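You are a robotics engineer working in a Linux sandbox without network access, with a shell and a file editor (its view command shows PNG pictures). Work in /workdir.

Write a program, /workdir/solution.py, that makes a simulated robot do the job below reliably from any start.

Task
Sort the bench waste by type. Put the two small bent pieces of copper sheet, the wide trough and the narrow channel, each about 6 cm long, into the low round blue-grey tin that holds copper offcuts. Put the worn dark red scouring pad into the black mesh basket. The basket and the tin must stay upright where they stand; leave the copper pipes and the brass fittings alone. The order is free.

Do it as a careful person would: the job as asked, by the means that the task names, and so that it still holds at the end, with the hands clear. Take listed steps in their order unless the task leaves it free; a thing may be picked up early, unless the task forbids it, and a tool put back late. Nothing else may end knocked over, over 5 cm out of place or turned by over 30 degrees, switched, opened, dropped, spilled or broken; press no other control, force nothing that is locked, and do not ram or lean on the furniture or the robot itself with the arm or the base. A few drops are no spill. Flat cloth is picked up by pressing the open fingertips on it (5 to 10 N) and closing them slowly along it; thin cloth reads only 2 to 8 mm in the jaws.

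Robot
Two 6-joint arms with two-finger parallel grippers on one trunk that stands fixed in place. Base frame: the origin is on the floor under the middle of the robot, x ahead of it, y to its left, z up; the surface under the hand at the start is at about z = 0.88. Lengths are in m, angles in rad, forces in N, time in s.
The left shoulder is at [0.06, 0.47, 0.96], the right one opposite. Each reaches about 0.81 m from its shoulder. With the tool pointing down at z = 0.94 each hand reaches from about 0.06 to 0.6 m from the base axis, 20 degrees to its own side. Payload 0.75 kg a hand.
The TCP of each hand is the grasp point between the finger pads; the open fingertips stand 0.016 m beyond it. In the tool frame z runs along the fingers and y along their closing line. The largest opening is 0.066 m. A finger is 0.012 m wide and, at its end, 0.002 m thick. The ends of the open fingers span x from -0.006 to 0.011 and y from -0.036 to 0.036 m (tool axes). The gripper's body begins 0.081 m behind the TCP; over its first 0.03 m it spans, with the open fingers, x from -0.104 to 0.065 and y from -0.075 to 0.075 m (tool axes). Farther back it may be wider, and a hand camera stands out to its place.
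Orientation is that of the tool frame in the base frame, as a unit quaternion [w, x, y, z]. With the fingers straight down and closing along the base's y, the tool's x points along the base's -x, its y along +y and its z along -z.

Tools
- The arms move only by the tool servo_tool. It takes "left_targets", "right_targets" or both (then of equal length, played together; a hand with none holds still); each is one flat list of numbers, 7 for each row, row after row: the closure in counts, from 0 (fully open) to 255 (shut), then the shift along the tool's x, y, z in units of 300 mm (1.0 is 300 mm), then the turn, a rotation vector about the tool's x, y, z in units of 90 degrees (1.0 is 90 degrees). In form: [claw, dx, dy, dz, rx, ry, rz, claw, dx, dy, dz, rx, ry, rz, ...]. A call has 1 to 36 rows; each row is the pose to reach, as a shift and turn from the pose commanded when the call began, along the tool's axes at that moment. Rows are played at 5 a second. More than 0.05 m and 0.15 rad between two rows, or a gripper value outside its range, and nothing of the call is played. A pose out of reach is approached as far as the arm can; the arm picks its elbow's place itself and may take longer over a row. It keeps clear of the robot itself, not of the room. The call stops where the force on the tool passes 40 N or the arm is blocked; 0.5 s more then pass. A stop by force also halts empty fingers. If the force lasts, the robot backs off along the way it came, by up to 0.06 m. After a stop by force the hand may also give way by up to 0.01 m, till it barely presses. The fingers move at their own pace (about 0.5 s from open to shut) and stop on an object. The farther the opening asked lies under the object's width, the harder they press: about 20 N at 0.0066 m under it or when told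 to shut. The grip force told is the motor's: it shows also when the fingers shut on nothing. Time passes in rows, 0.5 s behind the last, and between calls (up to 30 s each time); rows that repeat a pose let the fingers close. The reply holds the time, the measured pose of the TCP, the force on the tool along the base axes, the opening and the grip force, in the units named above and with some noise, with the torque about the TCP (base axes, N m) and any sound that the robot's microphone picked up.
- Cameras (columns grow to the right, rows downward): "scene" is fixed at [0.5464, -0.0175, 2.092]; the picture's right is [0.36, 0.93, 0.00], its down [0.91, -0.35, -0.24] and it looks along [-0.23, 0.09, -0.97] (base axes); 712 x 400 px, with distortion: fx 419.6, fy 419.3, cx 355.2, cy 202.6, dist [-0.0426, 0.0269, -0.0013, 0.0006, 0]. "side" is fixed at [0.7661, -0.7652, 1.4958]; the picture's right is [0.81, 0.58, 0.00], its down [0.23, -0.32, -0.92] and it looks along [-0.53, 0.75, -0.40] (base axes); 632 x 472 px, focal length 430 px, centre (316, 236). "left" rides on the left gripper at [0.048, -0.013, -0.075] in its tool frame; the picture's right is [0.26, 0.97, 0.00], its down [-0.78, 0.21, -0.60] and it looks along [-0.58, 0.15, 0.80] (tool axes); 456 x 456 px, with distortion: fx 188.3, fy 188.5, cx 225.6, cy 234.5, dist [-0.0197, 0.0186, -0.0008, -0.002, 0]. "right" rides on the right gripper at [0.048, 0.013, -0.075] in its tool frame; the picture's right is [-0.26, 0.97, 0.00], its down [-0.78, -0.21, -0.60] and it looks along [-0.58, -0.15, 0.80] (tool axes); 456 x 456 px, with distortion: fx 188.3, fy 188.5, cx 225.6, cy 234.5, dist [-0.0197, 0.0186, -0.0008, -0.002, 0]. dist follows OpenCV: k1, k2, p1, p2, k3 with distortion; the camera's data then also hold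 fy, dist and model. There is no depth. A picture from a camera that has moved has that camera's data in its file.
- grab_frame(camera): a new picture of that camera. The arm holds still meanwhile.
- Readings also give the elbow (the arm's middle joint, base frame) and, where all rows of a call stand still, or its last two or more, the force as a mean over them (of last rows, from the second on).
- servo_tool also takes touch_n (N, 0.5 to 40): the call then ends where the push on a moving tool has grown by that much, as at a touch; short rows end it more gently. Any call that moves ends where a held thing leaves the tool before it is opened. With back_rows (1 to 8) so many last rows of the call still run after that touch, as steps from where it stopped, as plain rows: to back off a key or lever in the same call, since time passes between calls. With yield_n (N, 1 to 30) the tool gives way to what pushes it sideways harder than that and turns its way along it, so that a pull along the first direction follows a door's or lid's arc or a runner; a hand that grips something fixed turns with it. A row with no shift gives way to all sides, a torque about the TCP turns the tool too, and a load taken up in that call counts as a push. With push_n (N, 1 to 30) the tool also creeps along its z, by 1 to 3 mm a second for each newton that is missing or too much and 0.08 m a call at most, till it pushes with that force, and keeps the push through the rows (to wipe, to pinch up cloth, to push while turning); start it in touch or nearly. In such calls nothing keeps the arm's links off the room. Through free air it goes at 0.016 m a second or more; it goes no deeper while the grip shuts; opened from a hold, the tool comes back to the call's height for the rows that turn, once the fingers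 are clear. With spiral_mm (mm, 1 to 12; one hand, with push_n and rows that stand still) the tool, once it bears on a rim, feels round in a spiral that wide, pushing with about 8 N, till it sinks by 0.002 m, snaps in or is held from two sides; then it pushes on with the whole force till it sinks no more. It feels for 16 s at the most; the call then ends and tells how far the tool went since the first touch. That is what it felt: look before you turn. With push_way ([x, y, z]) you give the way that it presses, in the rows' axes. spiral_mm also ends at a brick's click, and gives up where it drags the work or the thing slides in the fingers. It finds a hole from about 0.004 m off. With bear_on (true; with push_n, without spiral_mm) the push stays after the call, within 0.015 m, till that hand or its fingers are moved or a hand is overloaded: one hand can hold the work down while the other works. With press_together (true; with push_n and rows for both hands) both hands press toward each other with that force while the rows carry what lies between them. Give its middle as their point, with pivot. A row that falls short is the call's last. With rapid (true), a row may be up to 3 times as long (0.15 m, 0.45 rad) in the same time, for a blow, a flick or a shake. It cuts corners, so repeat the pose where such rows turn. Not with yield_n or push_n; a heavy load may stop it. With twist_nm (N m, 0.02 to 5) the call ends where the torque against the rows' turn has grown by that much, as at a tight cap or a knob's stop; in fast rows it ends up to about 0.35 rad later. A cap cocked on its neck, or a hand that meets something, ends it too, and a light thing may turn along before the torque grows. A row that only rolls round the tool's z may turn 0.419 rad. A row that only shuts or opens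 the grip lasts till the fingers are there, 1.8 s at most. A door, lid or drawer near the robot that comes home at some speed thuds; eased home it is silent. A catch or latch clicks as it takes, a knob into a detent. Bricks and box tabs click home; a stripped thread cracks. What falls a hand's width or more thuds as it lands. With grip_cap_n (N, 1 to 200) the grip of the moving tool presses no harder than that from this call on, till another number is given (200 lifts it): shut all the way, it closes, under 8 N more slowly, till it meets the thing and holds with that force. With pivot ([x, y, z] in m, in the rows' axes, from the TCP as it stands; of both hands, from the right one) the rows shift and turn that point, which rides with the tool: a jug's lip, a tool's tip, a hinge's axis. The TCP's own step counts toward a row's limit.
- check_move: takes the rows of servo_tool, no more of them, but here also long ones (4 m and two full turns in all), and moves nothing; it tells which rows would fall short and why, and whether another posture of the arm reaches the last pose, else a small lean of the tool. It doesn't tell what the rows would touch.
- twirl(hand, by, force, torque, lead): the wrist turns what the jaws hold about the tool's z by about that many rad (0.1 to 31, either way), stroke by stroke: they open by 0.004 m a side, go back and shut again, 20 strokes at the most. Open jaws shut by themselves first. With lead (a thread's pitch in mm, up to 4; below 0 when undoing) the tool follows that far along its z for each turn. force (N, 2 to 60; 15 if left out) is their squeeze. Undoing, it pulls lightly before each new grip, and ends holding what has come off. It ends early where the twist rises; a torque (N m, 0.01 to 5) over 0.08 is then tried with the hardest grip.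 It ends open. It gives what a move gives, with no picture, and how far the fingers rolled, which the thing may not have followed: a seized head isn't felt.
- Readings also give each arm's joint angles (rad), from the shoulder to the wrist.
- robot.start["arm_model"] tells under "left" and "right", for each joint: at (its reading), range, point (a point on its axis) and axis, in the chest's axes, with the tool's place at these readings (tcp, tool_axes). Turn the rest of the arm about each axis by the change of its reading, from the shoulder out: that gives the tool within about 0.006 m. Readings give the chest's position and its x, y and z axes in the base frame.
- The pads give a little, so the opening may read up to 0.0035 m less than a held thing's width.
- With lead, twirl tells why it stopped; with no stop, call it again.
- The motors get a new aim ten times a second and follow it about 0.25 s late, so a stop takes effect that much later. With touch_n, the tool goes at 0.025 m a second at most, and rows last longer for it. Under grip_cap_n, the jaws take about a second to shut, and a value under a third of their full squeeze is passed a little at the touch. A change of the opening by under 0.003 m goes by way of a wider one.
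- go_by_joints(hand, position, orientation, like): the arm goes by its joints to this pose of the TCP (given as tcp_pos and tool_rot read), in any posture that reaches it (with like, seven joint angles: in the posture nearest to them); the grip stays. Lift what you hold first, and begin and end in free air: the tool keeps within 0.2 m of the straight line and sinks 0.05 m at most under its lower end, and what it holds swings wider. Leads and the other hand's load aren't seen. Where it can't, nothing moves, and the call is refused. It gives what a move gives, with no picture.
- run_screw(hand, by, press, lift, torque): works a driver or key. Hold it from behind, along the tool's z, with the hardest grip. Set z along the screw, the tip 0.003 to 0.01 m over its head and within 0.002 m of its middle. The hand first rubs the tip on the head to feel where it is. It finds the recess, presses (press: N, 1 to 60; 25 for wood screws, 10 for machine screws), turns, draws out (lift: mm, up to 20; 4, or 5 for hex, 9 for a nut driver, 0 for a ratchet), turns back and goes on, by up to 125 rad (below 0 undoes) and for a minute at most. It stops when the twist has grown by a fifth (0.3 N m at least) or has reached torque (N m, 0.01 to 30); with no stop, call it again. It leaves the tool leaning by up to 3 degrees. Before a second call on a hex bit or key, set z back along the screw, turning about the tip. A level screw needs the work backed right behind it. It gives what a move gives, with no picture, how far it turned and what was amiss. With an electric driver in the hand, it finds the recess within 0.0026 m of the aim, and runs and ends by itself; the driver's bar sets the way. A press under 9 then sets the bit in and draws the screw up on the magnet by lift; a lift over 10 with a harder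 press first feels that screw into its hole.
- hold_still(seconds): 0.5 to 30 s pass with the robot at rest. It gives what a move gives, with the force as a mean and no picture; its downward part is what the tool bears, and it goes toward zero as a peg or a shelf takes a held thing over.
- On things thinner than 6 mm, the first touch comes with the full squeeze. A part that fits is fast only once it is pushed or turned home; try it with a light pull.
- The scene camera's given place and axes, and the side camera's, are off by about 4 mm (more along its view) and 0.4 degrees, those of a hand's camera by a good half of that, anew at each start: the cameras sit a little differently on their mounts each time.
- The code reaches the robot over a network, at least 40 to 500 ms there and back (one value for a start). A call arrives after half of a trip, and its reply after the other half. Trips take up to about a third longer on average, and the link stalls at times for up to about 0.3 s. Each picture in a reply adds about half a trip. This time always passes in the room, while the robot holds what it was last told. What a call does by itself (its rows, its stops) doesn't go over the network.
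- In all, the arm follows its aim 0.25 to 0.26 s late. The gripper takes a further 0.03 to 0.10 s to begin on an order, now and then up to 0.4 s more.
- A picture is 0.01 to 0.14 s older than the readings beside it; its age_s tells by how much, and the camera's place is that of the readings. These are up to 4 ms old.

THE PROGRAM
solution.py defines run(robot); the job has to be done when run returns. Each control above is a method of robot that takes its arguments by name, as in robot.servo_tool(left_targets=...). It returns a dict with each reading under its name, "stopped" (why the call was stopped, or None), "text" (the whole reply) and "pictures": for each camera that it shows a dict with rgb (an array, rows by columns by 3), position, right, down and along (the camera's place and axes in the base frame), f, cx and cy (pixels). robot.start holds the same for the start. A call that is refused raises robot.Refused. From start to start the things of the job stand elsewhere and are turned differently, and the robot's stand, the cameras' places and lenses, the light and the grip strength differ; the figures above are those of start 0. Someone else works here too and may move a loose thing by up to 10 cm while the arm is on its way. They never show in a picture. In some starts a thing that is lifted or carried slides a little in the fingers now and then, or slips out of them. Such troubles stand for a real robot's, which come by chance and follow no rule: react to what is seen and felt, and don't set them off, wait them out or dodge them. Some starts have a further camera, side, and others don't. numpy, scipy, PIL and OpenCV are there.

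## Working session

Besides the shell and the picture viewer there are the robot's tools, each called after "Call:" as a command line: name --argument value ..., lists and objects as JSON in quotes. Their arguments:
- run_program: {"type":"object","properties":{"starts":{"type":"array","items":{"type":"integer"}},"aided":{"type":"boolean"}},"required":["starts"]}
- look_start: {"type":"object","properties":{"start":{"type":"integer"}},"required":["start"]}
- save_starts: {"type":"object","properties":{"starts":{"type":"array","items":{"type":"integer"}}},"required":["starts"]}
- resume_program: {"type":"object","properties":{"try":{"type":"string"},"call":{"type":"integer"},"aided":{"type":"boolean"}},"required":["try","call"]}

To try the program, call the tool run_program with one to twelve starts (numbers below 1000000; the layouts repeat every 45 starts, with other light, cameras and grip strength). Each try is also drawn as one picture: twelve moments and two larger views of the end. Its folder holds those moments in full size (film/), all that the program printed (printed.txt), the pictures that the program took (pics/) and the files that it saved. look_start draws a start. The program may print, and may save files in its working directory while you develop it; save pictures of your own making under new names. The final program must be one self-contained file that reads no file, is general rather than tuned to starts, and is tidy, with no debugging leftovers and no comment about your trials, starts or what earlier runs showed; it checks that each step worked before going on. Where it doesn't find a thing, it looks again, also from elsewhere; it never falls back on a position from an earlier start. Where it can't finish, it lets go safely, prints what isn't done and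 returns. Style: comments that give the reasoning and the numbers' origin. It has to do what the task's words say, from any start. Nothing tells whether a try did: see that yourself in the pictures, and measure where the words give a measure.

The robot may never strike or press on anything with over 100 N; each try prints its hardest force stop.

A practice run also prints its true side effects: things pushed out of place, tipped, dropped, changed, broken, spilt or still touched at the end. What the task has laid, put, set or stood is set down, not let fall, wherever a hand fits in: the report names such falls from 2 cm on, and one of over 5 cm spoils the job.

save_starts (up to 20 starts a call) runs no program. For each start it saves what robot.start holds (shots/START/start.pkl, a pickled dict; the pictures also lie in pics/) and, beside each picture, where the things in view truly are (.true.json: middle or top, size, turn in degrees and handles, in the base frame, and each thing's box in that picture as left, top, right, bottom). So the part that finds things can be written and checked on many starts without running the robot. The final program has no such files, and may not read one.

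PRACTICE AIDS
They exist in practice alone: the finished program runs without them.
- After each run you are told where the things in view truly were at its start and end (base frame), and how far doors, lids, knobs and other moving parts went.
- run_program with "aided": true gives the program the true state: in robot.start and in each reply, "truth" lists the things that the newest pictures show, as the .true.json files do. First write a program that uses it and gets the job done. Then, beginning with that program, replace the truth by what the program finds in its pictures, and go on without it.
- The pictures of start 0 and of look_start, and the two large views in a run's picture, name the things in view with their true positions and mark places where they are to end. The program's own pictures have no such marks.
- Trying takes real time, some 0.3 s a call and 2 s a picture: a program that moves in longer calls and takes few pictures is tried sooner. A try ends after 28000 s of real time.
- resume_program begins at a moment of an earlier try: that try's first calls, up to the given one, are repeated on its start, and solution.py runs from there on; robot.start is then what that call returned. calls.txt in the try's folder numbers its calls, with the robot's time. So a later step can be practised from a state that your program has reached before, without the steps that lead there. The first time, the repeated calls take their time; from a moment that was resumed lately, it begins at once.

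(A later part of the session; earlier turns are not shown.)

```bash
cd /workdir; cat dev/src/a_head.py dev/src/d_room.py dev/src/e_plan.py
```

```text
"""Sort the bench waste: both bent copper pieces into the tin, the scouring pad into the basket.

The job is a loop: survey the bench from above with the arms out of the way, move one thing a
step toward its place, survey again. So a thing that slipped or was moved is simply found anew.
Only the right arm reaches into the tin and only the left into the basket; a thing which that
arm cannot grip where it lies is first slid over the bench under the fingertips.
Lengths are in m and angles in rad, in the base frame unless said otherwise.
"""
from dataclasses import dataclass, replace

import cv2
import numpy as np
from scipy.spatial.transform import Rotation

UP = np.array([0.0, 0.0, 1.0])
BENCH = 0.88
RANDOM = np.random.default_rng(0)

# Measured sizes of the things: length, width and height.
SIZES = {"pad": (0.104, 0.072, 0.012), "trough": (0.056, 0.027, 0.010),
         "channel": (0.056, 0.015, 0.008)}
PIECES = ["trough", "channel"]
TIN_RADIUS, TIN_TOP = 0.042, BENCH + 0.045
OFFCUT_TOP = BENCH + 0.011
BASKET_FOOT, BASKET_RIM, BASKET_TOP = 0.105, 0.126, BENCH + 0.29
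CLUTTER_HEIGHT = 0.035  # the valves, the tallest things within reach besides tin and basket


class Setback(Exception):
    """A step did not work; the bench is surveyed again."""


@dataclass
class Thing:
    name: str
    centre: np.ndarray  # on the bench's surface
    angle: float        # of its long side
    score: float = 1.0  # how well it matched in the picture, 1 at best

    def beyond(self, points):
        """How far points lie outside its outline."""
        sides = (points - self.centre) @ level(self.angle + np.array([0, np.pi / 2])).T
        return (abs(sides) - np.array(SIZES[self.name][:2]) / 2).max(-1)


def ramp(value, low, high):
    return np.clip((value - low) / (high - low), 0.0, 1.0)


def level(angle):
    """Level unit vectors at these headings."""
    return np.stack([np.cos(angle), np.sin(angle), np.zeros_like(angle)], -1)


def apart(a, b):
    """Level distance."""
    return np.hypot(a[..., 0] - b[..., 0], a[..., 1] - b[..., 1])


def combinations(*choices):
    return [grid.ravel() for grid in np.meshgrid(*choices, indexing="ij")]


# -------------------------------------------------------------------------------- planning
# Every choice is the cheapest of many candidates. Costs are 0 when easy and 1 at the limit.

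def tight(clearance, least, ample):
    return np.maximum((ample - clearance) / (ample - least), 0) ** 3


class Room:
    """What the arms must keep clear of, from one overhead picture."""

    def __init__(self, picture, tried):
        self.tried = tried  # postures in which a hand has come down before
        self.basket = self.tin = None
        self.things = []
        self.picture = picture
        self.camera = np.asarray(picture["position"])
        self.view = view = whole_bench(picture, BENCH + 0.006)
        _, labels, stats, _ = cv2.connectedComponentsWithStats(np.uint8(view.foreign < 0.3))
        top = np.zeros(labels.shape, np.uint8)
        if len(stats) > 1:
            largest = np.uint8(labels == 1 + np.argmax(stats[1:, cv2.CC_STAT_AREA]))
            cv2.fillConvexPoly(top, cv2.convexHull(cv2.findNonZero(largest)), 1)
        self.inland = cv2.distanceTransform(top, cv2.DIST_L2, 5) * view.step  # from its edge
        self.heights = np.zeros(labels.shape)

    def focus(self, target):
        """Maps the height of whatever else lies on the bench, 6 mm wider than it is seen."""
        points = self.view.points
        clutter = (self.view.foreign > 0.6) & (self.inland > 0.01)
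        clutter &= apart(points, self.tin) > TIN_RADIUS + 0.02
        for share in np.linspace(0, 1, 7):  # the basket leans away from the camera in the map
            height = share * (BASKET_TOP - BENCH)
            scale = (self.camera[2] - BENCH) / (self.camera[2] - BENCH - height)
            radius = BASKET_FOOT + share * (BASKET_RIM - BASKET_FOOT) + 0.015
            clutter &= apart(points, self.camera + scale * (self.basket - self.camera)) > scale * radius
        heights = CLUTTER_HEIGHT * cv2.morphologyEx(np.uint8(clutter), cv2.MORPH_OPEN, np.ones((2, 2)))
        for thing in self.things:
            heights[thing.beyond(points) < 0.01] = 0
        for thing in self.things:
            if thing is not target:
                heights[thing.beyond(points) < 0] = SIZES[thing.name][2]
        self.heights = cv2.dilate(heights, cv2.getStructuringElement(cv2.MORPH_ELLIPSE, (5, 5)))

    def at(self, chart, points):
        cell = np.rint((points[..., :2] - self.view.points[0, 0, :2]) / self.view.step).astype(int)
        return chart[np.clip(cell[..., 0], 0, chart.shape[0] - 1),
                     np.clip(cell[..., 1], 0, chart.shape[1] - 1)]

    def staleness(self, q):
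        """A thing that is still where a hand came down calls for another way of coming down."""
        return sum(0.15 * np.exp(-(np.nan_to_num(effort(q, old)) / 0.12) ** 2) for old in self.tried)

    def strain(self, hand, q, gap, airborne=False, pad=False, in_basket=False):
        """The cost of postures: nearness to things, to the joints' ends and to full stretch."""
        cost = np.full(q.shape[:-1], np.inf)
        valid = ((q > JOINT_LOW) & (q < JOINT_HIGH)).all(-1)
        gap, q = np.broadcast_to(gap, cost.shape)[valid], q[valid]
        elbow, wrist, tcp, forearm, tool = links(hand, q)
        shoulder = SHOULDERS[hand]

        def placed(balls, origin, axes):
            return origin[:, None] + balls[:, :3] @ np.swapaxes(axes, 1, 2)

        fingers = placed(FINGER_BALLS, tcp, tool) + (
            np.sign(FINGER_BALLS[:, 1:2]) * (tool[:, None, :, 1] * gap[:, None, None] / 2))
        parts = [(placed(GRIPPER_BALLS, tcp, tool), GRIPPER_BALLS[:, 3]),
                 (placed(FOREARM_BALLS, elbow, forearm), FOREARM_BALLS[:, 3]),
                 (shoulder + np.array([[0.6], [0.75], [0.9]]) * (elbow - shoulder)[:, None], [0.035] * 3),
                 (fingers, FINGER_BALLS[:, 3])]
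        if pad:  # it may also swing down in the grip
            parts += [(placed(PAD_BALLS, tcp, tool), PAD_BALLS[:, 3]), (tcp[:, None] - 0.1 * UP, [0])]
        points = np.concatenate([part for part, _ in parts], 1).astype(np.float32)
        radii = np.concatenate([part for _, part in parts]).astype(np.float32)
        z = points[..., 2]

        wall = apart(points, self.basket) - (
            BASKET_FOOT + (BASKET_RIM - BASKET_FOOT) * ramp(z, BENCH, BASKET_TOP))
        if in_basket:
            wall = abs(wall)
        wall, above = wall - 0.004, z - BASKET_TOP  # the rim's tube is 8 mm thick
        basket = outside_corner(wall, above) - radii
        tin = outside_corner(apart(points, self.tin) - TIN_RADIUS, z - TIN_TOP) - radii
        underside = z - radii - BENCH
        heights = self.at(self.heights, points)
        # The hand may truly lean 0.1 rad from its reading, which is 0.01 m at its body; the
        # wrist is 0.015 m off. Near full stretch (0.606 m) friction reads as a stopping force.
        # A far reach can only miss, so it does not rule a posture out as soon as the rest.
        reach = (tight(underside[:, :len(GRIPPER_BALLS)].min(1), 0.008, 0.025)
                 + tight(-np.linalg.norm(wrist - shoulder, axis=1), -0.594, -0.54))
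        total = (tight(basket.min(1), 0.012, 0.05) + tight(tin.min(1), 0.006, 0.03)
                 + np.minimum(reach, 0.6 + 0.3 * reach)
                 + tight(np.minimum(q - JOINT_LOW, JOINT_HIGH - q).min(1), 0.03, 0.25)
                 # On the waist's axis the wrist would leave the waist's angle undefined.
                 + tight(((wrist - shoulder) * level(q[:, 0])).sum(1), 0.07, 0.13)
                 + tight(np.linalg.norm(tcp - shoulder, axis=1), 0.15, 0.22)
                 # Clutter's height is a guess and a light touch does no harm: it never forbids.
                 + 0.5 * ramp(np.where(heights > 0, heights - underside, -1).max(1), -0.003, 0.012))
        if airborne:
            total += tight(fingers[..., 2].min(1) - BENCH, 0.01, 0.06)
        if pad:  # should it slip, it is to land on the bench
            total += 0.3 * (1 - ramp(self.at(self.inland, tcp + 0.04 * tool[..., 2]), 0, 0.1))
        cost[valid] = total
        return cost


def outside_corner(beside, above):
    """Signed distance from an upright cylinder, given those from its wall and its top."""
    return (np.hypot(np.maximum(beside, 0), np.maximum(above, 0))
            + np.minimum(np.maximum(beside, above), 0))


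def plan_route(room, hand, start, goal, gap, pad):
    """Postures to pass through: straight on if that is free, else two bred by trial and error."""
    def strains(vias):
        ends = np.ones((len(vias), 1, 1))
        knots = np.concatenate([ends * start, vias, ends * goal], 1)
        share = np.linspace(0, 1, 14)[:, None]
        q = knots[:, :-1, None] * (1 - share) + knots[:, 1:, None] * share
        return (np.minimum(room.strain(hand, q, gap, airborne=True, pad=pad), 500),
                effort(knots[:, 1:], knots[:, :-1]))

    straight = start + np.array([[1 / 3], [2 / 3]]) * (goal - start)
    strain = strains(straight[None])[0].ravel()
    unavoidable = max(strain[0], strain[-1])
    if strain.max() < unavoidable + 0.05:
        return [goal]
    tucked = np.array([start, goal])
    tucked[:, [1, 2, 4]] = parked(hand)[[1, 2, 4]]
    lifted = np.array([raised(hand, start, 0.25), raised(hand, goal, 0.25)])
    best = np.array([straight, tucked, lifted, (tucked + lifted) / 2])
    for spread in (0.4, 0.3, 0.2, 0.15, 0.1, 0.05):
        vias = np.concatenate([best, np.resize(best, (60, 2, 6)) + RANDOM.normal(0, spread, (60, 2, 6))])
        strain, lengths = strains(vias)
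        order = np.argsort((lengths * (1 + 6 * strain.mean(2))).sum(1) + 3 * strain.max((1, 2)))
        best = vias[order[:6]]
    if strain[order[0]].max() > max(unavoidable, 1) + 0.5:
        raise Setback(f"no clear way for the {hand} arm")
    return [*best[0], goal]


@dataclass
class Touch:
    """Where a hand is to come down: to grip a thing, or to slide it along a way."""
    hand: str
    cost: float
    q: np.ndarray
    gap: float
    side: int = 0  # in a grip of the pad, which way along the tool's y the outer finger lies
    way: np.ndarray = None


def carrier(name):
    return "left" if name == "pad" else "right"


def touching(hand, point, heading, tilt):
    """The posture in which the fingers meet that point.

    Leaning, the 12 mm wide fingertips meet things with their lower edge, short of their middle.
    """
    lean = np.sin(tilt)[..., None]
    return posture(hand, point + 0.006 * abs(lean) * UP + 0.01 * lean * level(heading),
                   tool_axes(heading, tilt))


def grips(room, name, centres, angles):
    """Cost, posture, opening and side of the ways to grip a thing, for each of these places."""
    length, width, _ = SIZES[name]
    if name == "pad":
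        # The pad is wider than the jaws, and fingers on top of it only skid. So one finger
        # stands 0.016 m beside an edge and the other on top. They stay 0.022 m from the near end,
        # so that the rest hangs down to the basket's floor, which the hand cannot reach.
        edge, side, skew, tilt = combinations(np.arange(4), [-1, 1], np.radians([-12, 0, 12]),
                                              np.radians([20, 30, 38, 45, 50]))
        outward = angles[:, None] + edge * np.pi / 2
        forward = outward - side * np.pi / 2
        across, along = np.where(edge % 2, [[width], [length]], [[length], [width]])[..., None] / 2
        beside = centres[:, None] + (across + 0.016) * level(outward) - (along - 0.022) * level(forward)
        heading, gap = forward + skew, np.full(skew.shape, FULL_GAP)
        tips = beside - side[:, None] * FULL_GAP / 2 * level(heading + np.pi / 2)
        cost = 0.1 * (skew / np.radians(12)) ** 2 + 0.3 * abs(np.radians(42) - tilt)
    else:
        # Across its width. Leaning lengthens the reach; a piece met askew turns into the jaws.
        flip, skew, tilt = combinations([0, np.pi], np.radians(np.arange(-40, 41, 10)),
                                        np.radians([-35, -25, -12, 0, 12, 22, 30, 37, 44, 50]))
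        heading = angles[:, None] + flip + skew
        tips = centres[:, None] + np.zeros((len(skew), 1))
        # The two pieces can be taken for each other, so the jaws open for the wider one.
        gap = np.minimum(SIZES["trough"][1] / np.cos(skew) + 0.012 * abs(np.tan(skew)) + 0.024,
                         FULL_GAP)
        cost = 0.5 * abs(skew / np.radians(40)) ** 2.5 + 0.12 * tilt ** 2 + 0.05 * (tilt < 0)
        side = np.zeros(len(skew), int)
    hand = carrier(name)
    q = touching(hand, tips, heading, tilt)
    cost = cost + room.strain(hand, q, gap) + tight(room.at(room.inland, tips), 0.005, 0.05)
    return cost, q, gap, side


def choose(room, cost, q, near):
    """The index and cost of the best of these postures to come down in; infinite if none will do.

    With near, the hand is already there: postures close to it are preferred, and the limit is a
    little wider, so that a small correction does not overturn the plan.
    """
    cost = np.where(cost < (1.3 if near is None else 1.6), cost + room.staleness(q), np.inf)
    bias = 0 if near is None else 0.5 * np.nan_to_num(effort(q, near))
    best = np.unravel_index(np.argmin(cost + bias), cost.shape)
    return best, cost[best]


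def plan_grip(room, thing, near=None):
    costs, q, gap, side = grips(room, thing.name, thing.centre[None], np.array([thing.angle]))
    best, cost = choose(room, costs[0], q[0], near)
    return Touch(carrier(thing.name), cost, q[0][best], gap[best], side[best])


def plan_slide(room, thing, hands, near=None):
    """The best way to slide a thing to where its carrier grips it easily.

    Two fingertips on the pad also turn it; a piece under the shut tips keeps its angle.
    """
    length, width, height = SIZES[thing.name]
    pad = thing.name == "pad"
    steps = np.arange(-0.3, 0.301, 0.025)
    dx, dy, twist = combinations(steps, steps, np.radians([-40, -20, 0, 20, 40] if pad else [0]))
    moves = np.stack([dx, dy, 0 * dx], -1)
    share = np.linspace(0, 1, 13)
    centres = thing.centre + moves[:, None] * share[:, None]
    a, b = combinations(np.linspace(-0.5, 0.5, 5) * length, np.linspace(-0.5, 0.5, 3) * width)
    outline = centres[:, :, None] + np.stack([a, b, 0 * a], -1) @ turn(
        2, -thing.angle - twist[:, None] * share)
    blocked = ((room.at(room.heights, outline) > 0) | (room.at(room.inland, outline) == 0)
               | (apart(outline, room.tin) < TIN_RADIUS + 0.012)
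               | (apart(outline, room.basket) < BASKET_FOOT + 0.015)).sum(2)
    cost = (0.2 + 0.6 * np.hypot(dx, dy) + 0.05 * abs(twist)
            + 0.15 * (blocked.max(1) - blocked[:, 0] + blocked[:, -1])
            + 0.15 * (1 - ramp(room.at(room.inland, centres[:, -1]), 0.03, 0.12)))
    free = np.flatnonzero((cost < 0.8) & (np.hypot(dx, dy) > 0.01))
    cost = cost[free] + grips(room, thing.name, centres[free, -1], thing.angle + twist[free])[0].min(1)
    goals, cost = free[np.argsort(cost)[:120]], np.sort(cost)[:120]

    # Pressed near its leading edge a piece would roll away, so the fingers go 6 mm farther back,
    # and leaning ones up to 12 mm, so that their slanting underside hooks it. At the very end of
    # their reach they lean all the way and make do with less.
    back = -moves[goals, None, None] / np.hypot(dx, dy)[goals, None, None, None]
    swing, kind = combinations(np.radians(np.arange(-75, 76, 25)), np.arange(8))
    tilt, short = np.radians([0, 20, 33, 43, 50, 55, 55, 55])[kind], 0.008 * np.maximum(kind - 5, 0)
    offset = height * UP if pad else (0.006 + 0.008 * np.sin(tilt) - short)[:, None, None] * back
    gap = 0.035 if pad else 0.003
    best = Touch(hands[0], np.inf, None, gap)
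    for hand in hands if len(goals) else []:
        heading = bearing(hand, thing.centre) + swing[:, None] + twist[goals, None, None] * share
        ways = touching(hand, centres[goals, None] + offset, heading, tilt[:, None])
        strain = room.strain(hand, ways[:, :, ::4], gap).max(2)
        smooth = (abs(np.diff(ways, axis=2)) < 0.5).all((2, 3))  # else a joint would wrap round
        totals = np.where(smooth & (strain < 1.3),
                          cost[:, None] + 0.4 * strain + 0.03 * tilt + 5 * short, np.inf)
        choice, total = choose(room, totals, ways[:, :, 0], near)
        if total < best.cost:
            best = Touch(hand, total, ways[choice][0], gap, way=ways[choice])
    return best


def plan_descent(room, hand):
    """Postures from over the basket down into it, as deep as is safe and useful.

    Over the rim the hand can only lean far outward, and it has to right itself while the
    forearm comes down over the rim. For each height, dynamic programming picks the fingertips'
    offset from the middle and their tilt.
    """
    heading = bearing(hand, room.basket)
    offset, tilt = combinations(np.arange(-0.07, 0.051, 0.01), np.radians(np.arange(-20, 76, 5)))
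    heights = np.append(np.arange(BASKET_TOP + 0.13, 1.03, -0.02), np.arange(1.025, 0.97, -0.01))
    tips = room.basket + offset[:, None] * level(heading) + (heights - BENCH)[:, None, None] * UP
    q = posture(hand, tips, tool_axes(heading, tilt))
    strain = room.strain(hand, q, 0.01, pad=True, in_basket=True)
    change = ((offset - offset[:, None]) / 0.025) ** 2 + ((tilt - tilt[:, None]) / 0.2) ** 2
    ways, totals = np.arange(len(tilt))[:, None], strain[0] ** 2
    deepest = None
    for row in range(1, len(heights)):
        onward = totals + np.where(change < 1.5, 0.02 * change, np.inf)
        ways = np.column_stack([ways[onward.argmin(1)], np.arange(len(tilt))])
        totals = onward.min(1) + strain[row] ** 2
        way = np.arange(row + 1), ways[np.argmin(totals + 0.3 * tilt ** 2)]
        # The pad hangs 0.07 m down. Tight places are accepted only to get it well under the rim.
        if heights[row] < BASKET_TOP and strain[way].max() < (1.2 if heights[row] > 1.06 else 0.6):
            deepest = q[way]
    if deepest is None:
        raise Setback("the hand does not fit into the basket")
    return deepest
```

```bash
cd /workdir; cat dev/src/f_arm.py dev/src/g_job.py
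```

```text
# ---------------------------------------------------------------------------------- moving

class Stopped(Setback):
    """The robot ended a move early."""


def subdivide(hand, knots, step):
    """Postures along the knots, within that step and 0.1 rad of each other at the tool."""
    path = []
    for before, q in zip(knots, knots[1:]):
        tcp, tool = tool_pose(hand, np.linspace(before, q, 9))
        angles = Rotation.from_matrix(np.swapaxes(tool[:-1], 1, 2) @ tool[1:]).magnitude()
        size = 8 * max(np.linalg.norm(np.diff(tcp, axis=0), axis=1).max() / step, angles.max() / 0.1)
        path += list(np.linspace(before, q, max(1, int(np.ceil(size))) + 1)[1:])
    return path


class Arm:
    """One arm, steered by its joints with their friction allowed for.

    A joint moves only once its aim leads it by enough to overcome its friction, so every move
    adds that lead in the joint's direction of travel.
    """

    def __init__(self, robot, hand):
        self.robot, self.hand = robot, hand
        self.opening = FULL_GAP
        self.read(robot.start)
        self.aim = self.q.copy()

    def read(self, reply):
        # The third of the seven readings is a dummy; the left arm's are mirrored.
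        mirror = -1 if self.hand == "left" else 1
        self.q = np.delete(reply[f"{self.hand}_joint angles"], 2) * [mirror, 1, 1, mirror, 1, mirror]
        self.tool = Rotation.from_quat(np.roll(reply[f"{self.hand}_tool_rot"], -1)).as_matrix()
        self.tip = np.array(reply[f"{self.hand}_tcp_pos"]) + self.tool @ TIP
        self.gap = reply[f"{self.hand}_finger_gap"]

    def look(self):
        return self.robot.grab_frame(camera=self.hand)["pictures"][self.hand]

    def leads(self, q):
        """The measured leads for turning down and up; the shoulder's grows with its load."""
        load = np.array([apart(point, SHOULDERS[self.hand]) for point in links(self.hand, q)[:3]])
        return (-np.array([0.003, 0.002 + load @ [0.049, 0.048, 0.02], 0.013, 0.004, 0.011, 0.005]),
                np.array([0.003, 0.002, 0.010, 0.004, 0.004, 0.005]))

    def send(self, aims, openings, press=0):
        """One servo call through these aims of the joints and openings of the jaws."""
        origin, axes = tool_pose(self.hand, self.aim)
        options = {"push_n": press, "push_way": (-UP @ axes).tolist()} if press else {}
        tcp, tool = tool_pose(self.hand, np.array(aims))
        rows = np.column_stack([np.rint(255 * (1 - np.clip(openings, 0, FULL_GAP) / FULL_GAP)),
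                                (tcp - origin) @ axes / 0.3,
                                Rotation.from_matrix(axes.T @ tool).as_rotvec() / (np.pi / 2)])
        try:
            reply = self.robot.servo_tool(**{f"{self.hand}_targets": rows.ravel().tolist()}, **options)
        except self.robot.Refused as refusal:
            raise Stopped(f"move refused: {refusal}")
        self.read(reply)
        self.aim, self.opening = np.array(aims[-1]), openings[-1]
        if reply["stopped"] or "out of reach" in reply["text"]:
            self.aim = self.q.copy()  # the robot now holds the place it has got to
            raise Stopped(reply["stopped"] or "out of reach")

    def follow(self, knots, step=0.035, opening=None, press=0):
        """Moves through the postures, bearing down with so many newtons meanwhile."""
        opening = self.opening if opening is None else opening
        start = before = self.q
        lead, aims = self.aim - self.q, [self.aim]
        for q in subdivide(self.hand, [self.q, *knots], step):
            down, up = self.leads(q)
            # The lead swings over within the first 0.006 rad of a joint's travel.
            lead = lead + (np.where(q > before, up, down) - lead) * (1 - np.exp(-abs(q - before) / 0.006))
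            aims.append(q + lead)
            before = q
        aims = subdivide(self.hand, aims, 0.042)
        for first in range(0, len(aims), 24):  # 24 rows of 0.1 rad stay short of half a turn
            part = aims[first:first + 24]
            self.send(part, [opening] * len(part), press)
        # Rows are relative, so the aim is reckoned from the readings and no error piles up.
        self.aim = self.q + np.where(abs(self.q - start) > 0.015, lead,
                                     np.clip(self.aim - self.q, down, up))

    def go(self, knots, **how):
        """follow, for free air: a joint's friction alone can stop a move, so it is taken up again."""
        for _ in range(3):
            try:
                return self.follow(knots, **how)
            except Stopped as stop:
                if "force" not in str(stop):
                    raise
            while len(knots) > 1 and effort(self.q, knots[1]) < effort(knots[0], knots[1]):
                knots = knots[1:]
        self.follow(knots, **how)

    def lift_to(self, height):
        if self.tip[2] < height - 0.015:
            self.go([raised(self.hand, self.q, height - self.tip[2])], step=0.02)

    def land(self, lowest):
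        """Dips by 4 mm at a time till the fingertips stall or are down to that height.

        The force reading is too full of friction to tell a light touch. A joint can stick for
        one dip and then jump, so a stall must last for two.
        """
        aims, heights = [self.aim], [self.tip[2]]
        for count in range(int(np.ceil((self.tip[2] - lowest) / 0.004)) + 3):
            if heights[-1] < lowest + 0.002:
                return
            aims.append(raised(self.hand, aims[-1], -0.004))
            self.send(aims[-1:], [self.opening])
            heights.append(self.tip[2])
            if count > 1 and heights[-3] - heights[-1] < 0.0015:
                return self.send([aims[-3]], [self.opening])  # takes the pressure off again

    def ease_up(self, height):
        """Rises by a few millimetres, feeling for the aim at which the shoulder breaks free."""
        goal, aim = self.tip[2] + height, self.aim.copy()
        aim[1] = self.q[1] + self.leads(self.q)[0][1]
        for shortfall in np.arange(0.008, -0.016, -0.002):
            self.send([raised(self.hand, aim, -shortfall)], [self.opening])
            if self.tip[2] > goal:
                return

    def jaws(self, opening, rows=1):
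        """Opens or shuts in so many steps. Shutting on a thing that shifts can stop the call."""
        for _ in range(3):
            try:
                openings = [*np.linspace(self.gap, opening, rows + 1)[1:], opening]
                return self.send([self.aim] * len(openings), openings)
            except Stopped:
                rows = 1
        raise Setback("the jaws do not move")

    def bunch(self, side):
        """Pins the pad with 7 N under one finger while the one on that side sweeps it up.

        The hand shifts by half the jaws' travel, so that the pinning finger stands still.
        """
        openings = np.clip(np.linspace(1.4, -0.15, 20), 0, 1) * FULL_GAP
        tip, tool = tip_at(self.hand, self.aim), tool_pose(self.hand, self.aim)[1]
        shifts = -side * (FULL_GAP - np.maximum(openings, SIZES["pad"][2]))[:, None] / 2 * tool[:, 1]
        try:
            self.send(posture(self.hand, tip + shifts, tool), openings, press=7)
        except Stopped:
            self.jaws(0.0)
        self.aim = self.q.copy()


# --------------------------------------------------------------------------------- the job

SURE, LIKELY = 0.62, 0.35  # from overhead the things score 0.7 to 0.9, pipes and tools under 0.55
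HOVER, LOW_HOVER = 0.085, 0.035
ROUNDS = 30  # three things, each with a slide and a grip, five times over


class Job:
    def __init__(self, robot):
        self.robot = robot
        self.arms = {hand: Arm(robot, hand) for hand in SHOULDERS}
        self.room = None
        self.pieces_in_tin = 0
        self.pad_in_basket = False
        self.other_copper = 0.0  # overhead map of pipes and the like, once the pieces are known
        self.ruled_out = []      # places where a closer look found nothing of the job
        self.tried = []          # postures in which a hand has come down
        self.misses = 0          # grips since a thing was last delivered
        self.turns = dict.fromkeys(SIZES, 0)

    def picture(self, camera):
        return self.robot.grab_frame(camera=camera)["pictures"][camera]

    def watch_basket(self):
        """The basket is the one thing the arms could knock over, and someone may move it."""
        moved = False
        for _ in range(5):
            basket, _ = find_basket(self.picture("scene"), self.room.basket)
            if apart(basket, self.room.basket) < 0.012:
                break
            self.room.basket, moved = basket, True
            self.robot.hold_still(seconds=1.0)  # it may still be on its way
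        if moved:
            raise Setback("the basket has been moved")

    def travel(self, arm, goal, opening=None, pad=False):
        """Goes by a clear route, with a look at the basket before each stretch that passes it."""
        gap = max(arm.gap, opening or 0)
        route = plan_route(self.room, arm.hand, arm.q, goal, gap, pad)
        path = np.array(subdivide(arm.hand, [arm.q, *route], 0.025 if pad else 0.035))
        near = np.min([apart(point, self.room.basket) for point in links(arm.hand, path)[:3]], 0) < 0.3
        for part in np.array_split(np.arange(len(path)), 1 + len(path) // (14 if near.any() else 99)):
            if near[part].any() and len(path) > 4:
                self.watch_basket()
            arm.go(list(path[part]), step=0.04, opening=opening)

    def park(self, arm):
        if effort(arm.q, parked(arm.hand)) > 0.1:
            arm.lift_to(BENCH + 0.07)
            self.travel(arm, parked(arm.hand), opening=0.03)

    def pictures(self):
        """The overhead picture, then others for as long as something is missing."""
        yield self.picture("scene")
        if "side" in self.robot.start["pictures"]:
            yield self.picture("side")
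        for hand, arm in self.arms.items():
            for outward in (-0.4, -0.9):  # parked, the hands are above everything
                arm.go([parked(hand, outward)])
                picture = arm.look()
                arm.go([parked(hand)])
                yield picture

    def survey(self):
        """Finds basket and tin, and the things that still lie on the bench."""
        room = None
        for picture in self.pictures():
            room = room or Room(picture, self.tried)
            if room.basket is None:
                basket, score = find_basket(picture)
                room.basket = basket if score > 0.35 else None
            if room.tin is None:
                tin, score = find_tin(picture)
                room.tin = tin if score > 0.55 else None
            if room.basket is not None and room.tin is not None and self.spot(room, picture):
                break
        if room.basket is None or room.tin is None:
            raise Setback("the basket or the tin cannot be found")
        self.room = room

    def spot(self, room, picture):
        """Adds the things in this picture to the room; tells whether all are accounted for."""
        overhead = picture is room.picture
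        view = whole_bench(picture, BENCH + 0.006)
        in_basket = apart(view.points, room.basket) < BASKET_FOOT
        self.pad_in_basket |= bool((view.red * in_basket).sum() * view.step ** 2 > 0.0015)
        allowed = (view.seen & ~in_basket & (apart(view.points, room.tin) > TIN_RADIUS + 0.005)
                   & (room.at(room.inland, view.points) > 0)
                   & np.any([apart(view.points, shoulder) < 0.8 for shoulder in SHOULDERS.values()], 0))
        for place in self.ruled_out:
            allowed &= apart(view.points, place) > 0.03
        if overhead:  # so a piece that has slipped shows even among the pipes
            view.copper *= 1 - self.other_copper
            view.foreign *= 1 - self.other_copper
        pieces = view.pieces(allowed, view.foreign)
        if overhead and not np.any(self.other_copper) and pieces[1].score > SURE:
            aside = np.all([piece.beyond(view.points) > 0.01 for piece in pieces], 0)
            self.other_copper = np.float32(view.blur(view.copper, 0.002) > 0.12) * aside

        complete = True
        for names, found, missing in ((["pad"], view.pads(allowed), 1 - self.pad_in_basket),
                                      (PIECES, pieces, 2 - self.pieces_in_tin)):
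            known = [thing for thing in room.things if thing.name in names]
            for thing in found:
                new = overhead or all(apart(thing.centre, other.centre) > 0.06 for other in known)
                needed = (LIKELY if overhead and len(known) < missing else SURE)
                if new and len(known) < len(names) and thing.score > needed:
                    known.append(thing)
                    # The other cameras look aslant, so what they find counts as unconfirmed.
                    room.things.append(thing if overhead else replace(thing, score=LIKELY))
            complete &= len(known) >= missing
        return complete

    def sight(self, picture, thing):
        """The thing as the hand's camera has it, which is what counts for the fingers."""
        pad = thing.name == "pad"
        view = View(picture, thing.centre + SIZES[thing.name][2] / 2 * UP, 0.16, 0.0015)
        # Seen aslant a pipe can pass for a piece, so one that has moved far is sought from above.
        allowed = ((apart(view.points, thing.centre) < (0.12 if pad else 0.04)) & view.seen
                   & (apart(view.points, self.room.tin) > TIN_RADIUS))
        for match in view.pads(allowed) if pad else view.pieces(allowed, view.copper)[:1]:
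            # From close by the pieces score over 0.7 and a coil of pipe up to 0.6.
            if match.score > (0.45 if thing.score > SURE or pad else 0.66):
                return replace(match, score=max(match.score, thing.score))
        if thing.score < SURE:
            self.ruled_out.append(thing.centre)
        raise Setback(f"no {thing.name} where it was seen")

    def close_look(self, picture, arm, thing, touch):
        """From just above, the view is so flat that it tells left from right best."""
        if thing.name == "pad":
            behind_outer_finger = arm.tip + arm.tool @ [0.05, touch.side * FULL_GAP / 2, 0]
            seen = near_corner(picture, thing, behind_outer_finger)
        else:
            seen = self.sight(picture, thing)
        shift, across = seen.centre - thing.centre, arm.tool[:, 1] * [1, 1, 0]
        if np.linalg.norm(shift) > 0.028:  # it has been moved
            return seen
        return replace(thing, centre=thing.centre + (shift + (shift @ across) * across) / 2)

    def come_down(self, thing, touch, replan):
        """Closes in on a thing by sight, planning anew at each look, and lands the fingertips."""
        arm, low = self.arms[touch.hand], False
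        for _ in range(6):
            self.travel(arm, raised(arm.hand, touch.q, LOW_HOVER) if low
                        else overlooking(arm.hand, touch.q, HOVER), opening=max(touch.gap, 0.045))
            picture = arm.look()
            earlier = touch
            try:
                seen = self.close_look(picture, arm, thing, touch) if low else self.sight(picture, thing)
                touch = replan(seen, touch.q)
                if np.isinf(touch.cost):
                    raise Setback(f"the {thing.name} lies out of reach")
            except Setback:
                self.tried.append(earlier.q)
                raise
            thing, error = seen, apart(seen.centre, thing.centre)
            settled = effort(touch.q, earlier.q) < 0.2 and error < 0.028
            # A fingertip cannot miss the pad's top, so sliding it needs no close look.
            if settled and (low or (thing.name == "pad" and touch.way is not None)):
                break
            low = settled
        else:
            raise Setback(f"the {thing.name} cannot be made out")
        self.tried.append(touch.q)
        self.land(arm, touch, 0.028)
        if thing.name in PIECES and touch.way is None:
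            # A stretched arm sags up to 0.01 m more than it reads. If the bench is met early, the
            # camera was that much lower, and the piece is nearer than it seemed.
            tip, sightline = tip_at(arm.hand, touch.q), np.asarray(picture["position"]) - thing.centre
            shift = sightline * (arm.tip[2] - tip[2]) / sightline[2]
            corrected = posture(arm.hand, tip + shift, tool_pose(arm.hand, touch.q)[1])
            if np.hypot(*shift[:2]) > 0.006 and np.isfinite(corrected).all():
                touch = replace(touch, q=corrected)
                self.land(arm, touch, 0.02)
        return arm, thing, touch

    @staticmethod
    def land(arm, touch, height):
        """The bench is known to 5 mm and the arm arrives within 7 mm; the rest is felt."""
        arm.go([raised(arm.hand, touch.q, height), raised(arm.hand, touch.q, 0.013)],
               step=0.012, opening=touch.gap)
        arm.land(tip_at(arm.hand, touch.q)[2] - 0.012)

    def slide(self, thing, touch):
        arm, thing, touch = self.come_down(
            thing, touch, lambda seen, near: plan_slide(self.room, seen, [touch.hand], near))
        arm.follow(list(touch.way[1:] + arm.q - touch.q), step=0.006, press=2)

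    def grip_piece(self, arm):
        """Shuts the jaws on a piece that lies between the fingertips.

        Held by its two edges, the trough rolls out of the jaws. Lifted a little, one finger
        passes over its flat side and the upturned side is pinched, which holds. Upside down it
        has no such side, so every third try does without.
        """
        arm.jaws(0.0, rows=4)
        for _ in range(2):
            if arm.gap > 0.02 and self.misses % 3:
                arm.jaws(arm.gap + 0.008)
                arm.ease_up(0.002)
                arm.jaws(0.0, rows=4)

    def holds(self, arm):
        """The pad's edge and the trough's side can read under 1 mm; then the camera tells."""
        return arm.gap > 0.004 or in_hand(arm.look(), arm.tip, arm.tool)[0]

    def carry(self, thing, touch):
        arm, thing, touch = self.come_down(
            thing, touch, lambda seen, near: plan_grip(self.room, seen, near))
        pad = thing.name == "pad"
        self.misses += 1
        if pad:
            arm.bunch(touch.side)
        else:
            self.grip_piece(arm)
        for attempt in range(4):
            try:
                arm.lift_to(BENCH + (0.11 if pad else 0.075))
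                # Bunched, the pad reads 4 to 8 mm. With less it hangs by its edge alone, which
                # is risked only on every third try.
                loose = pad and attempt == 0 and arm.gap < 0.0035 and self.misses % 3
                if loose or not self.holds(arm):
                    break
                if pad:
                    self.put_in_basket(arm)
                else:
                    self.put_in_tin(arm, np.arcsin(-tool_pose(arm.hand, touch.q)[1][2, 0]))
                self.misses = 0
                return
            except Setback as setback:
                print(f"Carrying the {thing.name}: {setback}.")
        # In case something is in the jaws after all, they open only back down at the bench.
        self.travel(arm, raised(arm.hand, touch.q, 0.11 if pad else HOVER), pad=pad)
        arm.go([raised(arm.hand, touch.q, 0.022 if pad else 0.013)], step=0.015)
        arm.jaws(touch.gap, rows=2)
        raise Setback(f"the {thing.name} was not delivered")

    def over_tin(self, arm):
        """Brings the hand upright over the tin; gives the hand's picture and the tool's axes."""
        room, hand = self.room, arm.hand
        for _ in range(4):
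            tools = tool_axes(bearing(hand, room.tin) + np.radians(np.arange(-150, 151, 30)), 0.0)
            # 0.015 m past the middle, the fingers hide less of the rim from the camera.
            q = posture(hand, room.tin + (TIN_TOP - BENCH + 0.045) * UP - 0.015 * tools[..., 0], tools)
            cost = room.strain(hand, q, 0.02) + 0.1 * np.nan_to_num(effort(q, arm.q))
            if cost.min() > 1.5:
                raise Setback("the tin is out of reach")
            self.travel(arm, q[np.argmin(cost)])
            picture = arm.look()
            tin, score = tin_below(picture, room.tin, arm.tip)
            confirmed = score > 0.6 and apart(tin, room.tin) < 0.025  # the tin scores over 0.75
            if score <= 0.6:
                tin, score = find_tin(self.picture("scene"))
            if score > 0.55:
                room.tin = tin
            if confirmed:
                return picture, tools[np.argmin(cost)]
        raise Setback("the tin cannot be made out")

    def put_in_tin(self, arm, tilt):
        """Upright the fingers fit into the tin; a piece gripped with a tilt now slopes that much."""
        picture, tool = self.over_tin(arm)
        held, aside = in_hand(picture, arm.tip, arm.tool)
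        pinched = arm.gap < 0.004
        # Pinched by its side, the trough reaches 0.01 m under the fingertips, and to one side.
        hang = SIZES["trough"][0] / 2 * abs(np.sin(tilt)) + (0.01 if pinched else 0.002)
        goal = self.room.tin - pinched * np.clip(0.9 * aside, -0.012, 0.012) * tool[:, 1]
        # A sloping piece settles toward its upper end, which is not to come to rest on the rim.
        goal -= 0.01 * np.sin(tilt) * tool[:, 0]
        goal[2] = OFFCUT_TOP + 0.003 + hang
        # From 0.015 m above that it feels its way, since the other piece may lie there.
        heights = np.append(np.arange(arm.tip[2] - goal[2] - 0.005, 0.02, -0.012), 0.015)
        try:
            arm.go(list(posture(arm.hand, goal + heights[:, None] * UP, tool)), step=0.012)
            arm.land(goal[2])
        except Stopped:
            if arm.tip[2] > TIN_TOP + hang:
                raise
        arm.jaws(arm.gap + 0.012, rows=2)
        self.pieces_in_tin += int(held or not pinched)
        arm.go(list(posture(arm.hand, arm.tip + np.array([[0.02], [0.04], [0.07]]) * UP, arm.tool)),
               step=0.015)

    def put_in_basket(self, arm):
        descent = plan_descent(self.room, arm.hand)
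        self.travel(arm, descent[0], pad=True)
        self.watch_basket()
        try:
            arm.go(list(descent[1:]), step=0.02)
            arm.jaws(0.025, rows=2)
        finally:
            arm.go(list(descent[np.argmin(effort(descent, arm.q))::-1]), step=0.03)

    def advance(self):
        """Moves the first thing that can be moved; tells whether there was one.

        After four turns a thing lets the others go first.
        """
        for thing in sorted(self.room.things, key=lambda thing: self.turns[thing.name] // 4):
            self.turns[thing.name] += 1
            self.room.focus(thing)
            grip = plan_grip(self.room, thing)
            if grip.cost > 0.3:
                slide = plan_slide(self.room, thing, list(SHOULDERS))
                if slide.cost < grip.cost:
                    self.slide(thing, slide)
                    return True
            if np.isfinite(grip.cost):
                self.carry(thing, grip)
                return True
        return False

    def work(self):
        # The open fingers may start astride the basket's rim, so they first go straight up.
        for arm in self.arms.values():
            arm.go([posture(arm.hand, arm.tip + 0.045 * UP, arm.tool), parked(arm.hand)])
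        for rounds_left in range(ROUNDS, -1, -1):
            try:
                for arm in self.arms.values():
                    self.park(arm)
                self.survey()
                if not rounds_left or not self.advance():
                    return
            except Setback as setback:
                print(f"Looking again: {setback}.")

    def report(self):
        lying = [thing.name for thing in self.room.things] if self.room else []
        undone = [f"the {name} still lies on the bench" for name in lying]
        if not self.pad_in_basket and "pad" not in lying:
            undone.append("the pad is seen neither in the basket nor on the bench")
        if self.pieces_in_tin + sum(name in PIECES for name in lying) < len(PIECES):
            undone.append("a copper piece was not set down in the tin, nor is it seen on the bench")
        print("Not done: " + "; ".join(undone) + "." if undone else "All sorted.")


def run(robot):
    job = Job(robot)
    try:
        job.work()
    except Setback as setback:
        print(f"Giving up: {setback}.")
    job.report()
```

```bash
cd /workdir; cat dev/src/c_body.py dev/src/z_debug.py; cat dev/pp2.py; ls runs/031_start47 runs/031_start47/pics | head -40
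```

```text
# ------------------------------------------------------------------------- the arms' geometry
# From robot.start["arm_model"]. Joint angles q: waist, shoulder, elbow, forearm roll, wrist
# pitch, wrist roll. All functions take whole arrays of postures.

SHOULDERS = {"left": np.array([0.06, 0.47, 0.96]), "right": np.array([0.06, -0.47, 0.96])}
UPPER_ARM, FOREARM, HAND = 0.30585, 0.3, 0.19974  # the last from the wrist to the TCP
UPPER_ARM_BEND = 0.19595
JOINT_LOW = np.array([-3.05, -1.82, 0.035, -3.05, 0.1, -3.05])  # wrist pitch 0 is singular
JOINT_HIGH = np.array([3.05, 1.22, 3.1, 3.05, 2.2, 3.05])
WRIST_TO_TOOL = np.array([[0.0, 0, 1], [0, 1, 0], [-1, 0, 0]])
TIP = np.array([0.0025, 0.0, 0.016])  # the middle between the fingertips, in tool axes
FULL_GAP = 0.066


def turn(axis, angle):
    """Rotation matrices about x, y or z (axis 0, 1, 2)."""
    i, j = (axis + 1) % 3, (axis + 2) % 3
    matrix = np.zeros(np.shape(angle) + (3, 3))
    matrix[..., axis, axis] = 1
    matrix[..., i, i] = matrix[..., j, j] = np.cos(angle)
    matrix[..., j, i], matrix[..., i, j] = np.sin(angle), -np.sin(angle)
    return matrix


def tool_axes(heading, tilt):
    """Fingers leaning from straight down toward the heading, closing on a level line across it."""
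    return turn(2, heading) @ turn(1, -np.asarray(tilt)) @ np.diag([-1.0, 1.0, -1.0])


def bearing(hand, point):
    return np.arctan2(point[..., 1] - SHOULDERS[hand][1], point[..., 0] - SHOULDERS[hand][0])


def links(hand, q):
    """Elbow, wrist and TCP, and the axes of the forearm and of the tool."""
    waist = turn(2, q[..., 0])
    elbow = SHOULDERS[hand] + UPPER_ARM * (waist @ turn(1, q[..., 1] + UPPER_ARM_BEND))[..., 2]
    forearm = waist @ turn(1, q[..., 1] + q[..., 2] - np.pi / 2)
    wrist = elbow + FOREARM * forearm[..., 0]
    tool = forearm @ turn(0, q[..., 3]) @ turn(1, q[..., 4]) @ turn(0, q[..., 5]) @ WRIST_TO_TOOL
    return elbow, wrist, wrist + HAND * tool[..., 2], forearm, tool


def tool_pose(hand, q):
    _, _, tcp, _, tool = links(hand, q)
    return tcp, tool


def tip_at(hand, q):
    tcp, tool = tool_pose(hand, q)
    return tcp + tool @ TIP


def posture(hand, tip, tool):
    """The elbow-up joint angles that put the fingertips there; NaN where out of reach."""
    x, y, z = np.moveaxis(tip - tool @ (TIP + HAND * UP) - SHOULDERS[hand], -1, 0)
    span = np.sqrt(x * x + y * y + z * z)
    with np.errstate(invalid="ignore"):
        rise = np.arccos((UPPER_ARM ** 2 + span ** 2 - FOREARM ** 2) / (2 * UPPER_ARM * span))
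        bend = np.arccos((span ** 2 - UPPER_ARM ** 2 - FOREARM ** 2) / (2 * UPPER_ARM * FOREARM))
    waist = np.arctan2(y, x)
    lean = np.pi / 2 - np.arcsin(z / span) - rise
    forearm = turn(2, waist) @ turn(1, lean + bend - np.pi / 2)
    w = np.swapaxes(forearm, -1, -2) @ tool @ WRIST_TO_TOOL.T
    return np.stack([waist, lean - UPPER_ARM_BEND, bend + UPPER_ARM_BEND,
                     np.arctan2(w[..., 1, 0], -w[..., 2, 0]),
                     np.arccos(np.clip(w[..., 0, 0], -1, 1)),
                     np.arctan2(w[..., 0, 1], w[..., 0, 2])], -1)


def effort(q, other):
    """The distance between postures, each joint weighted by how far it swings the arm."""
    return np.linalg.norm((q - other) * [1.0, 1.0, 0.7, 0.3, 0.4, 0.2], axis=-1)


def raised(hand, q, height):
    """The posture lifted by the shoulder alone.

    The other joints then rest in their friction, so the hand comes down where it went up.
    """
    return q - np.eye(6)[1] * height / apart(tool_pose(hand, q)[0], SHOULDERS[hand])


def overlooking(hand, q, height):
    """The posture raised for a look at where its fingertips were.

    Leaning by over 25 degrees, the hand's camera would look past that place, so the hand first
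    rights itself about the wrist.
    """
    _, wrist, _, _, tool = links(hand, q)
    excess = max(np.arccos(-tool[2, 2]) - np.radians(25), 0) * (tool[2, 0] < 0)
    righted = tool @ turn(1, excess)
    tip = wrist + righted @ (TIP + HAND * UP)
    return raised(hand, posture(hand, tip, righted), height + (tip_at(hand, q) - tip)[2])


def parked(hand, outward=0.45):
    """Leaning back with the fingertips over the basket's height, out of the camera's way."""
    return np.array([outward if hand == "left" else -outward, -0.6, 1.6, 0.0, 1.55, 0.0])


# The arm as balls (x, y, z, radius), close enough together that the rim cannot pass between.
FOREARM_BALLS = np.array([(x, y, 0, 0.024) for x in (0, 0.04) for y in (-0.023, 0.023)]
                         + [(x, 0, 0, 0.016) for x in (0.08, 0.11, 0.14, 0.17)]
                         + [(x, 0, 0, 0.026) for x in (0.2, 0.225, 0.25, 0.275, 0.3)])
GRIPPER_BALLS = np.array(
    [(0, 0, z, 0.032) for z in (-0.18, -0.155, -0.13)]
    + [(x, y, z, 0) for x in (-0.025, 0.025) for y in (-0.075, -0.05, 0.05, 0.075)
       for z in (-0.081, -0.111)]                                            # the fingers' rail
    + [(x, y, z, 0) for x in (-0.104, -0.08, -0.055) for y in (-0.021, 0.021)
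       for z in (-0.09, -0.115, -0.14)]                                      # the bracket
    + [(x, y, z, 0) for x, z in ((0.065, -0.081), (0.045, -0.07)) for y in (-0.026, 0.026)])
# Each finger is a pyramid that widens by 0.3 (x, both ways) and 0.4 (outward) of its height.
FINGER_BALLS = np.array([(TIP[0] + x, side * y, TIP[2] - h, 0) for h in (0, 0.015, 0.035, 0.06)
                         for x, y in ((-0.006 - 0.3 * h, 1e-4), (0.006 + 0.3 * h, 1e-4),
                                      (0, 0.002 + 0.4 * h)) for side in (-1, 1)])
# Bunched in the jaws, the pad sticks out up to 0.07 m, most of it away from the camera.
PAD_BALLS = np.array([(x, side * y, TIP[2] + z, 0.006) for side in (-1, 1)
                      for x, y, z in ((-0.055, 0.01, 0.045), (-0.015, 0.04, 0.065), (0.045, 0.035, 0))])




# ---- DEV ONLY
import time as _time, builtins as _b, functools as _ft, traceback as _tb
_log = open('log.txt', 'w')
_T = {'t': 0, 'n': 0, 'truth': {}}
def _say(*a): _b.print('%5.1f' % _T['t'], *a, file=_log, flush=True)
def print(*a): _say('PRINT', *a); _b.print(*a)
np.set_printoptions(precision=3, suppress=True, linewidth=200)
def _short(x):
    if isinstance(x, Thing): return '%s(%.4f %.4f a%.0f s%.2f)' % (x.name, x.centre[0], x.centre[1], np.degrees(x.angle), x.score)
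    if isinstance(x, Touch):
        if x.q is None or np.isnan(x.q).any() or np.isinf(x.cost): return 'Touch(none)'
        e, w, t, f, R = links(x.hand, x.q)
        return 'Touch(%s c%.2f tilt%.0f hd%.0f d%.3f gap%.3f q%s%s)' % (x.hand, x.cost, np.degrees(np.arccos(-R[2, 2])), np.degrees(np.arctan2(R[1,1],R[0,1]))-90, np.linalg.norm(w - SHOULDERS[x.hand]), x.gap, x.q.round(2), '' if x.way is None else ' by %s' % (tool_pose(x.hand, x.way[-1])[0] - t)[:2])
    if isinstance(x, (list, tuple)): return '[' + ', '.join(_short(i) for i in x) + ']'
    if isinstance(x, np.ndarray): return str(x.round(4)) if x.size <= 6 else 'arr%s' % (x.shape,)
    if isinstance(x, (float, np.floating)): return '%.3f' % x
    return str(x)[:40]
def _wrap(f, name):
    @_ft.wraps(f)
    def g(*a, **k):
        t = _time.process_time(); r = f(*a, **k); t = _time.process_time() - t
        _say('  ' + name, _short(r), '%.1fs' % t if t > 1 else ''); return r
    return g
for _n in ['find_basket', 'find_tin', 'near_corner', 'in_hand', 'tin_below', 'plan_grip', 'plan_slide', 'plan_descent']:
    globals()[_n] = _wrap(globals()[_n], _n)
View.pads = _wrap(View.pads, 'pads'); View.pieces = _wrap(View.pieces, 'pieces')
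_pr = plan_route
def plan_route(*a):
    r = _pr(*a)
    if len(r) > 1: _say('  route', _short(r))
    return r
def _enter(cls, n):
    f = getattr(cls, n)
    def g(*a, **k): _say('==', n, *[_short(x) for x in a[1:] if isinstance(x, (Thing, Touch))]); return f(*a, **k)
    setattr(cls, n, g)
for _n in ['survey', 'slide', 'carry', 'put_in_tin', 'put_in_basket']: _enter(Job, _n)
_follow = Arm.follow
def _f(s, knots, **k):
    _T['quiet'] = True
    try: _follow(s, knots, **k)
    finally:
        _T['quiet'] = False
        p, R = tool_pose(s.hand, np.array(knots[-1])); o = _T['o']
        _say(s.hand[0], 'go', s.tip, 'err', ((s.tip - p - R @ TIP) * 1000).round(), 'dq', ((s.q - knots[-1]) * 1000).round(), 'F', np.round(o[s.hand + '_ft_force']), 'g', s.gap, 'press' if k.get('press') else '')
Arm.follow = _f
_land = Arm.land
def _l(s, low):
    _T['quiet'] = True; _T['zs'] = [round(s.tip[2] * 1000, 1)]
    try: _land(s, low)
    finally: _T['quiet'] = False; _say(s.hand[0], 'land', s.tip, 'low %.3f' % low, *_T['zs'], 'F', np.round(_T['o'][s.hand + '_ft_force']))
Arm.land = _l
_eu = Arm.ease_up
def _e(s, h):
    _T['quiet'] = True; _T['zs'] = [round(s.tip[2] * 1000, 1)]
    try: _eu(s, h)
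    finally: _T['quiet'] = False; _say(s.hand[0], 'ease', *_T['zs'])
Arm.ease_up = _e
class _Spy:
    def __init__(s, r): s.r = r; s.start = r.start; s.Refused = r.Refused
    def hold_still(s, **k):
        o = s.r.hold_still(**k); _T['t'] = o['time_s']; _T['n'] += 1; return o
    def grab_frame(s, camera):
        o = s.r.grab_frame(camera=camera); _T['n'] += 1
        tr = ['%s %s' % (t['name'].split()[-1], t['centre']) for t in o.get('truth', []) if t['name'].split()[-1] in ('trough', 'channel', 'pad', 'tin', 'basket')]
        _say('  pic', camera, 'call', _T['n'], *tr); return o
    def servo_tool(s, **k):
        try: o = s.r.servo_tool(**k)
        except s.Refused as e: _say('REFUSED', e); raise
        _T['t'] = o['time_s']; _T['o'] = o; _T['n'] += 1; h = 'left' if 'left_targets' in k else 'right'
        tip = np.array(o[h + '_tcp_pos']) + Rotation.from_quat(np.roll(o[h + '_tool_rot'], -1)).as_matrix() @ TIP
        _T.setdefault('zs', []).append(round(tip[2] * 1000, 1))
        if not _T.get('quiet'): _say(h[0], 'jaws', tip, 'F', np.round(o[h + '_ft_force']), 'g', o[h + '_finger_gap'], o[h + '_grip_force'])
        if o['stopped']: _say('STOP call', _T['n'], o['stopped'])
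        for l in o['text'].split('\n'):
            if 'reach' in l or 'sound' in l or 'hear' in l: _say('TEXT', l[:200])
        return o
_run = run
def run(robot):
    t = _time.time()
    try: _run(_Spy(robot))
    except Exception: _say(_tb.format_exc()); raise
    _say('real %.0f cpu %.0f' % (_time.time() - t, _time.process_time()))
exec(open('/workdir/dev/dv.py').read())
import pickle,time
def desc(t):
    if t.q is None or np.isnan(t.q).any():return 'none'
    e,w,p,f,R=links(t.hand,t.q)
    return '%s c%.2f t%.0f d%.3f'%(t.hand[0],t.cost,np.degrees(np.arccos(-R[2,2])),np.linalg.norm(w-SHOULDERS[t.hand]))
for s in ([int(a) for a in sys.argv[1:]] or range(35)):
    st=pickle.load(open(f'/workdir/shots/{s}/start.pkl','rb'))
    class R: start=st
    j=Job(R);j.pictures=lambda:iter([st['pictures']['scene'],st['pictures']['side']])
    try:j.survey()
    except Setback as e: print(s,e);continue
    o='%2d'%s
    for t in j.room.things:
        j.room.focus(t);g=plan_grip(j.room,t)
        o+=' | %s r%.2f %s'%(t.name[:2],apart(t.centre,SHOULDERS[carrier(t.name)]),desc(g))
        if g.cost>0.3: o+=' SL '+desc(plan_slide(j.room,t,list(SHOULDERS)))
    print(o,flush=True)
runs/031_start47:
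calls.txt
film
film.png
log.txt
pics
printed.txt
solution.py

runs/031_start47/pics:
000_left.json
000_left.png
000_right.json
000_right.png
000_scene.json
000_scene.png
000_side.json
000_side.png
004_scene.json
004_scene.png
005_scene.json
005_scene.png
007_scene.json
007_scene.png
009_scene.json
009_scene.png
010_scene.json
010_scene.png
012_scene.json
012_scene.png
013_scene.json
013_scene.png
015_scene.json
015_scene.png
017_left.json
017_left.png
019_left.json
019_left.png
040_scene.json
040_scene.png
```

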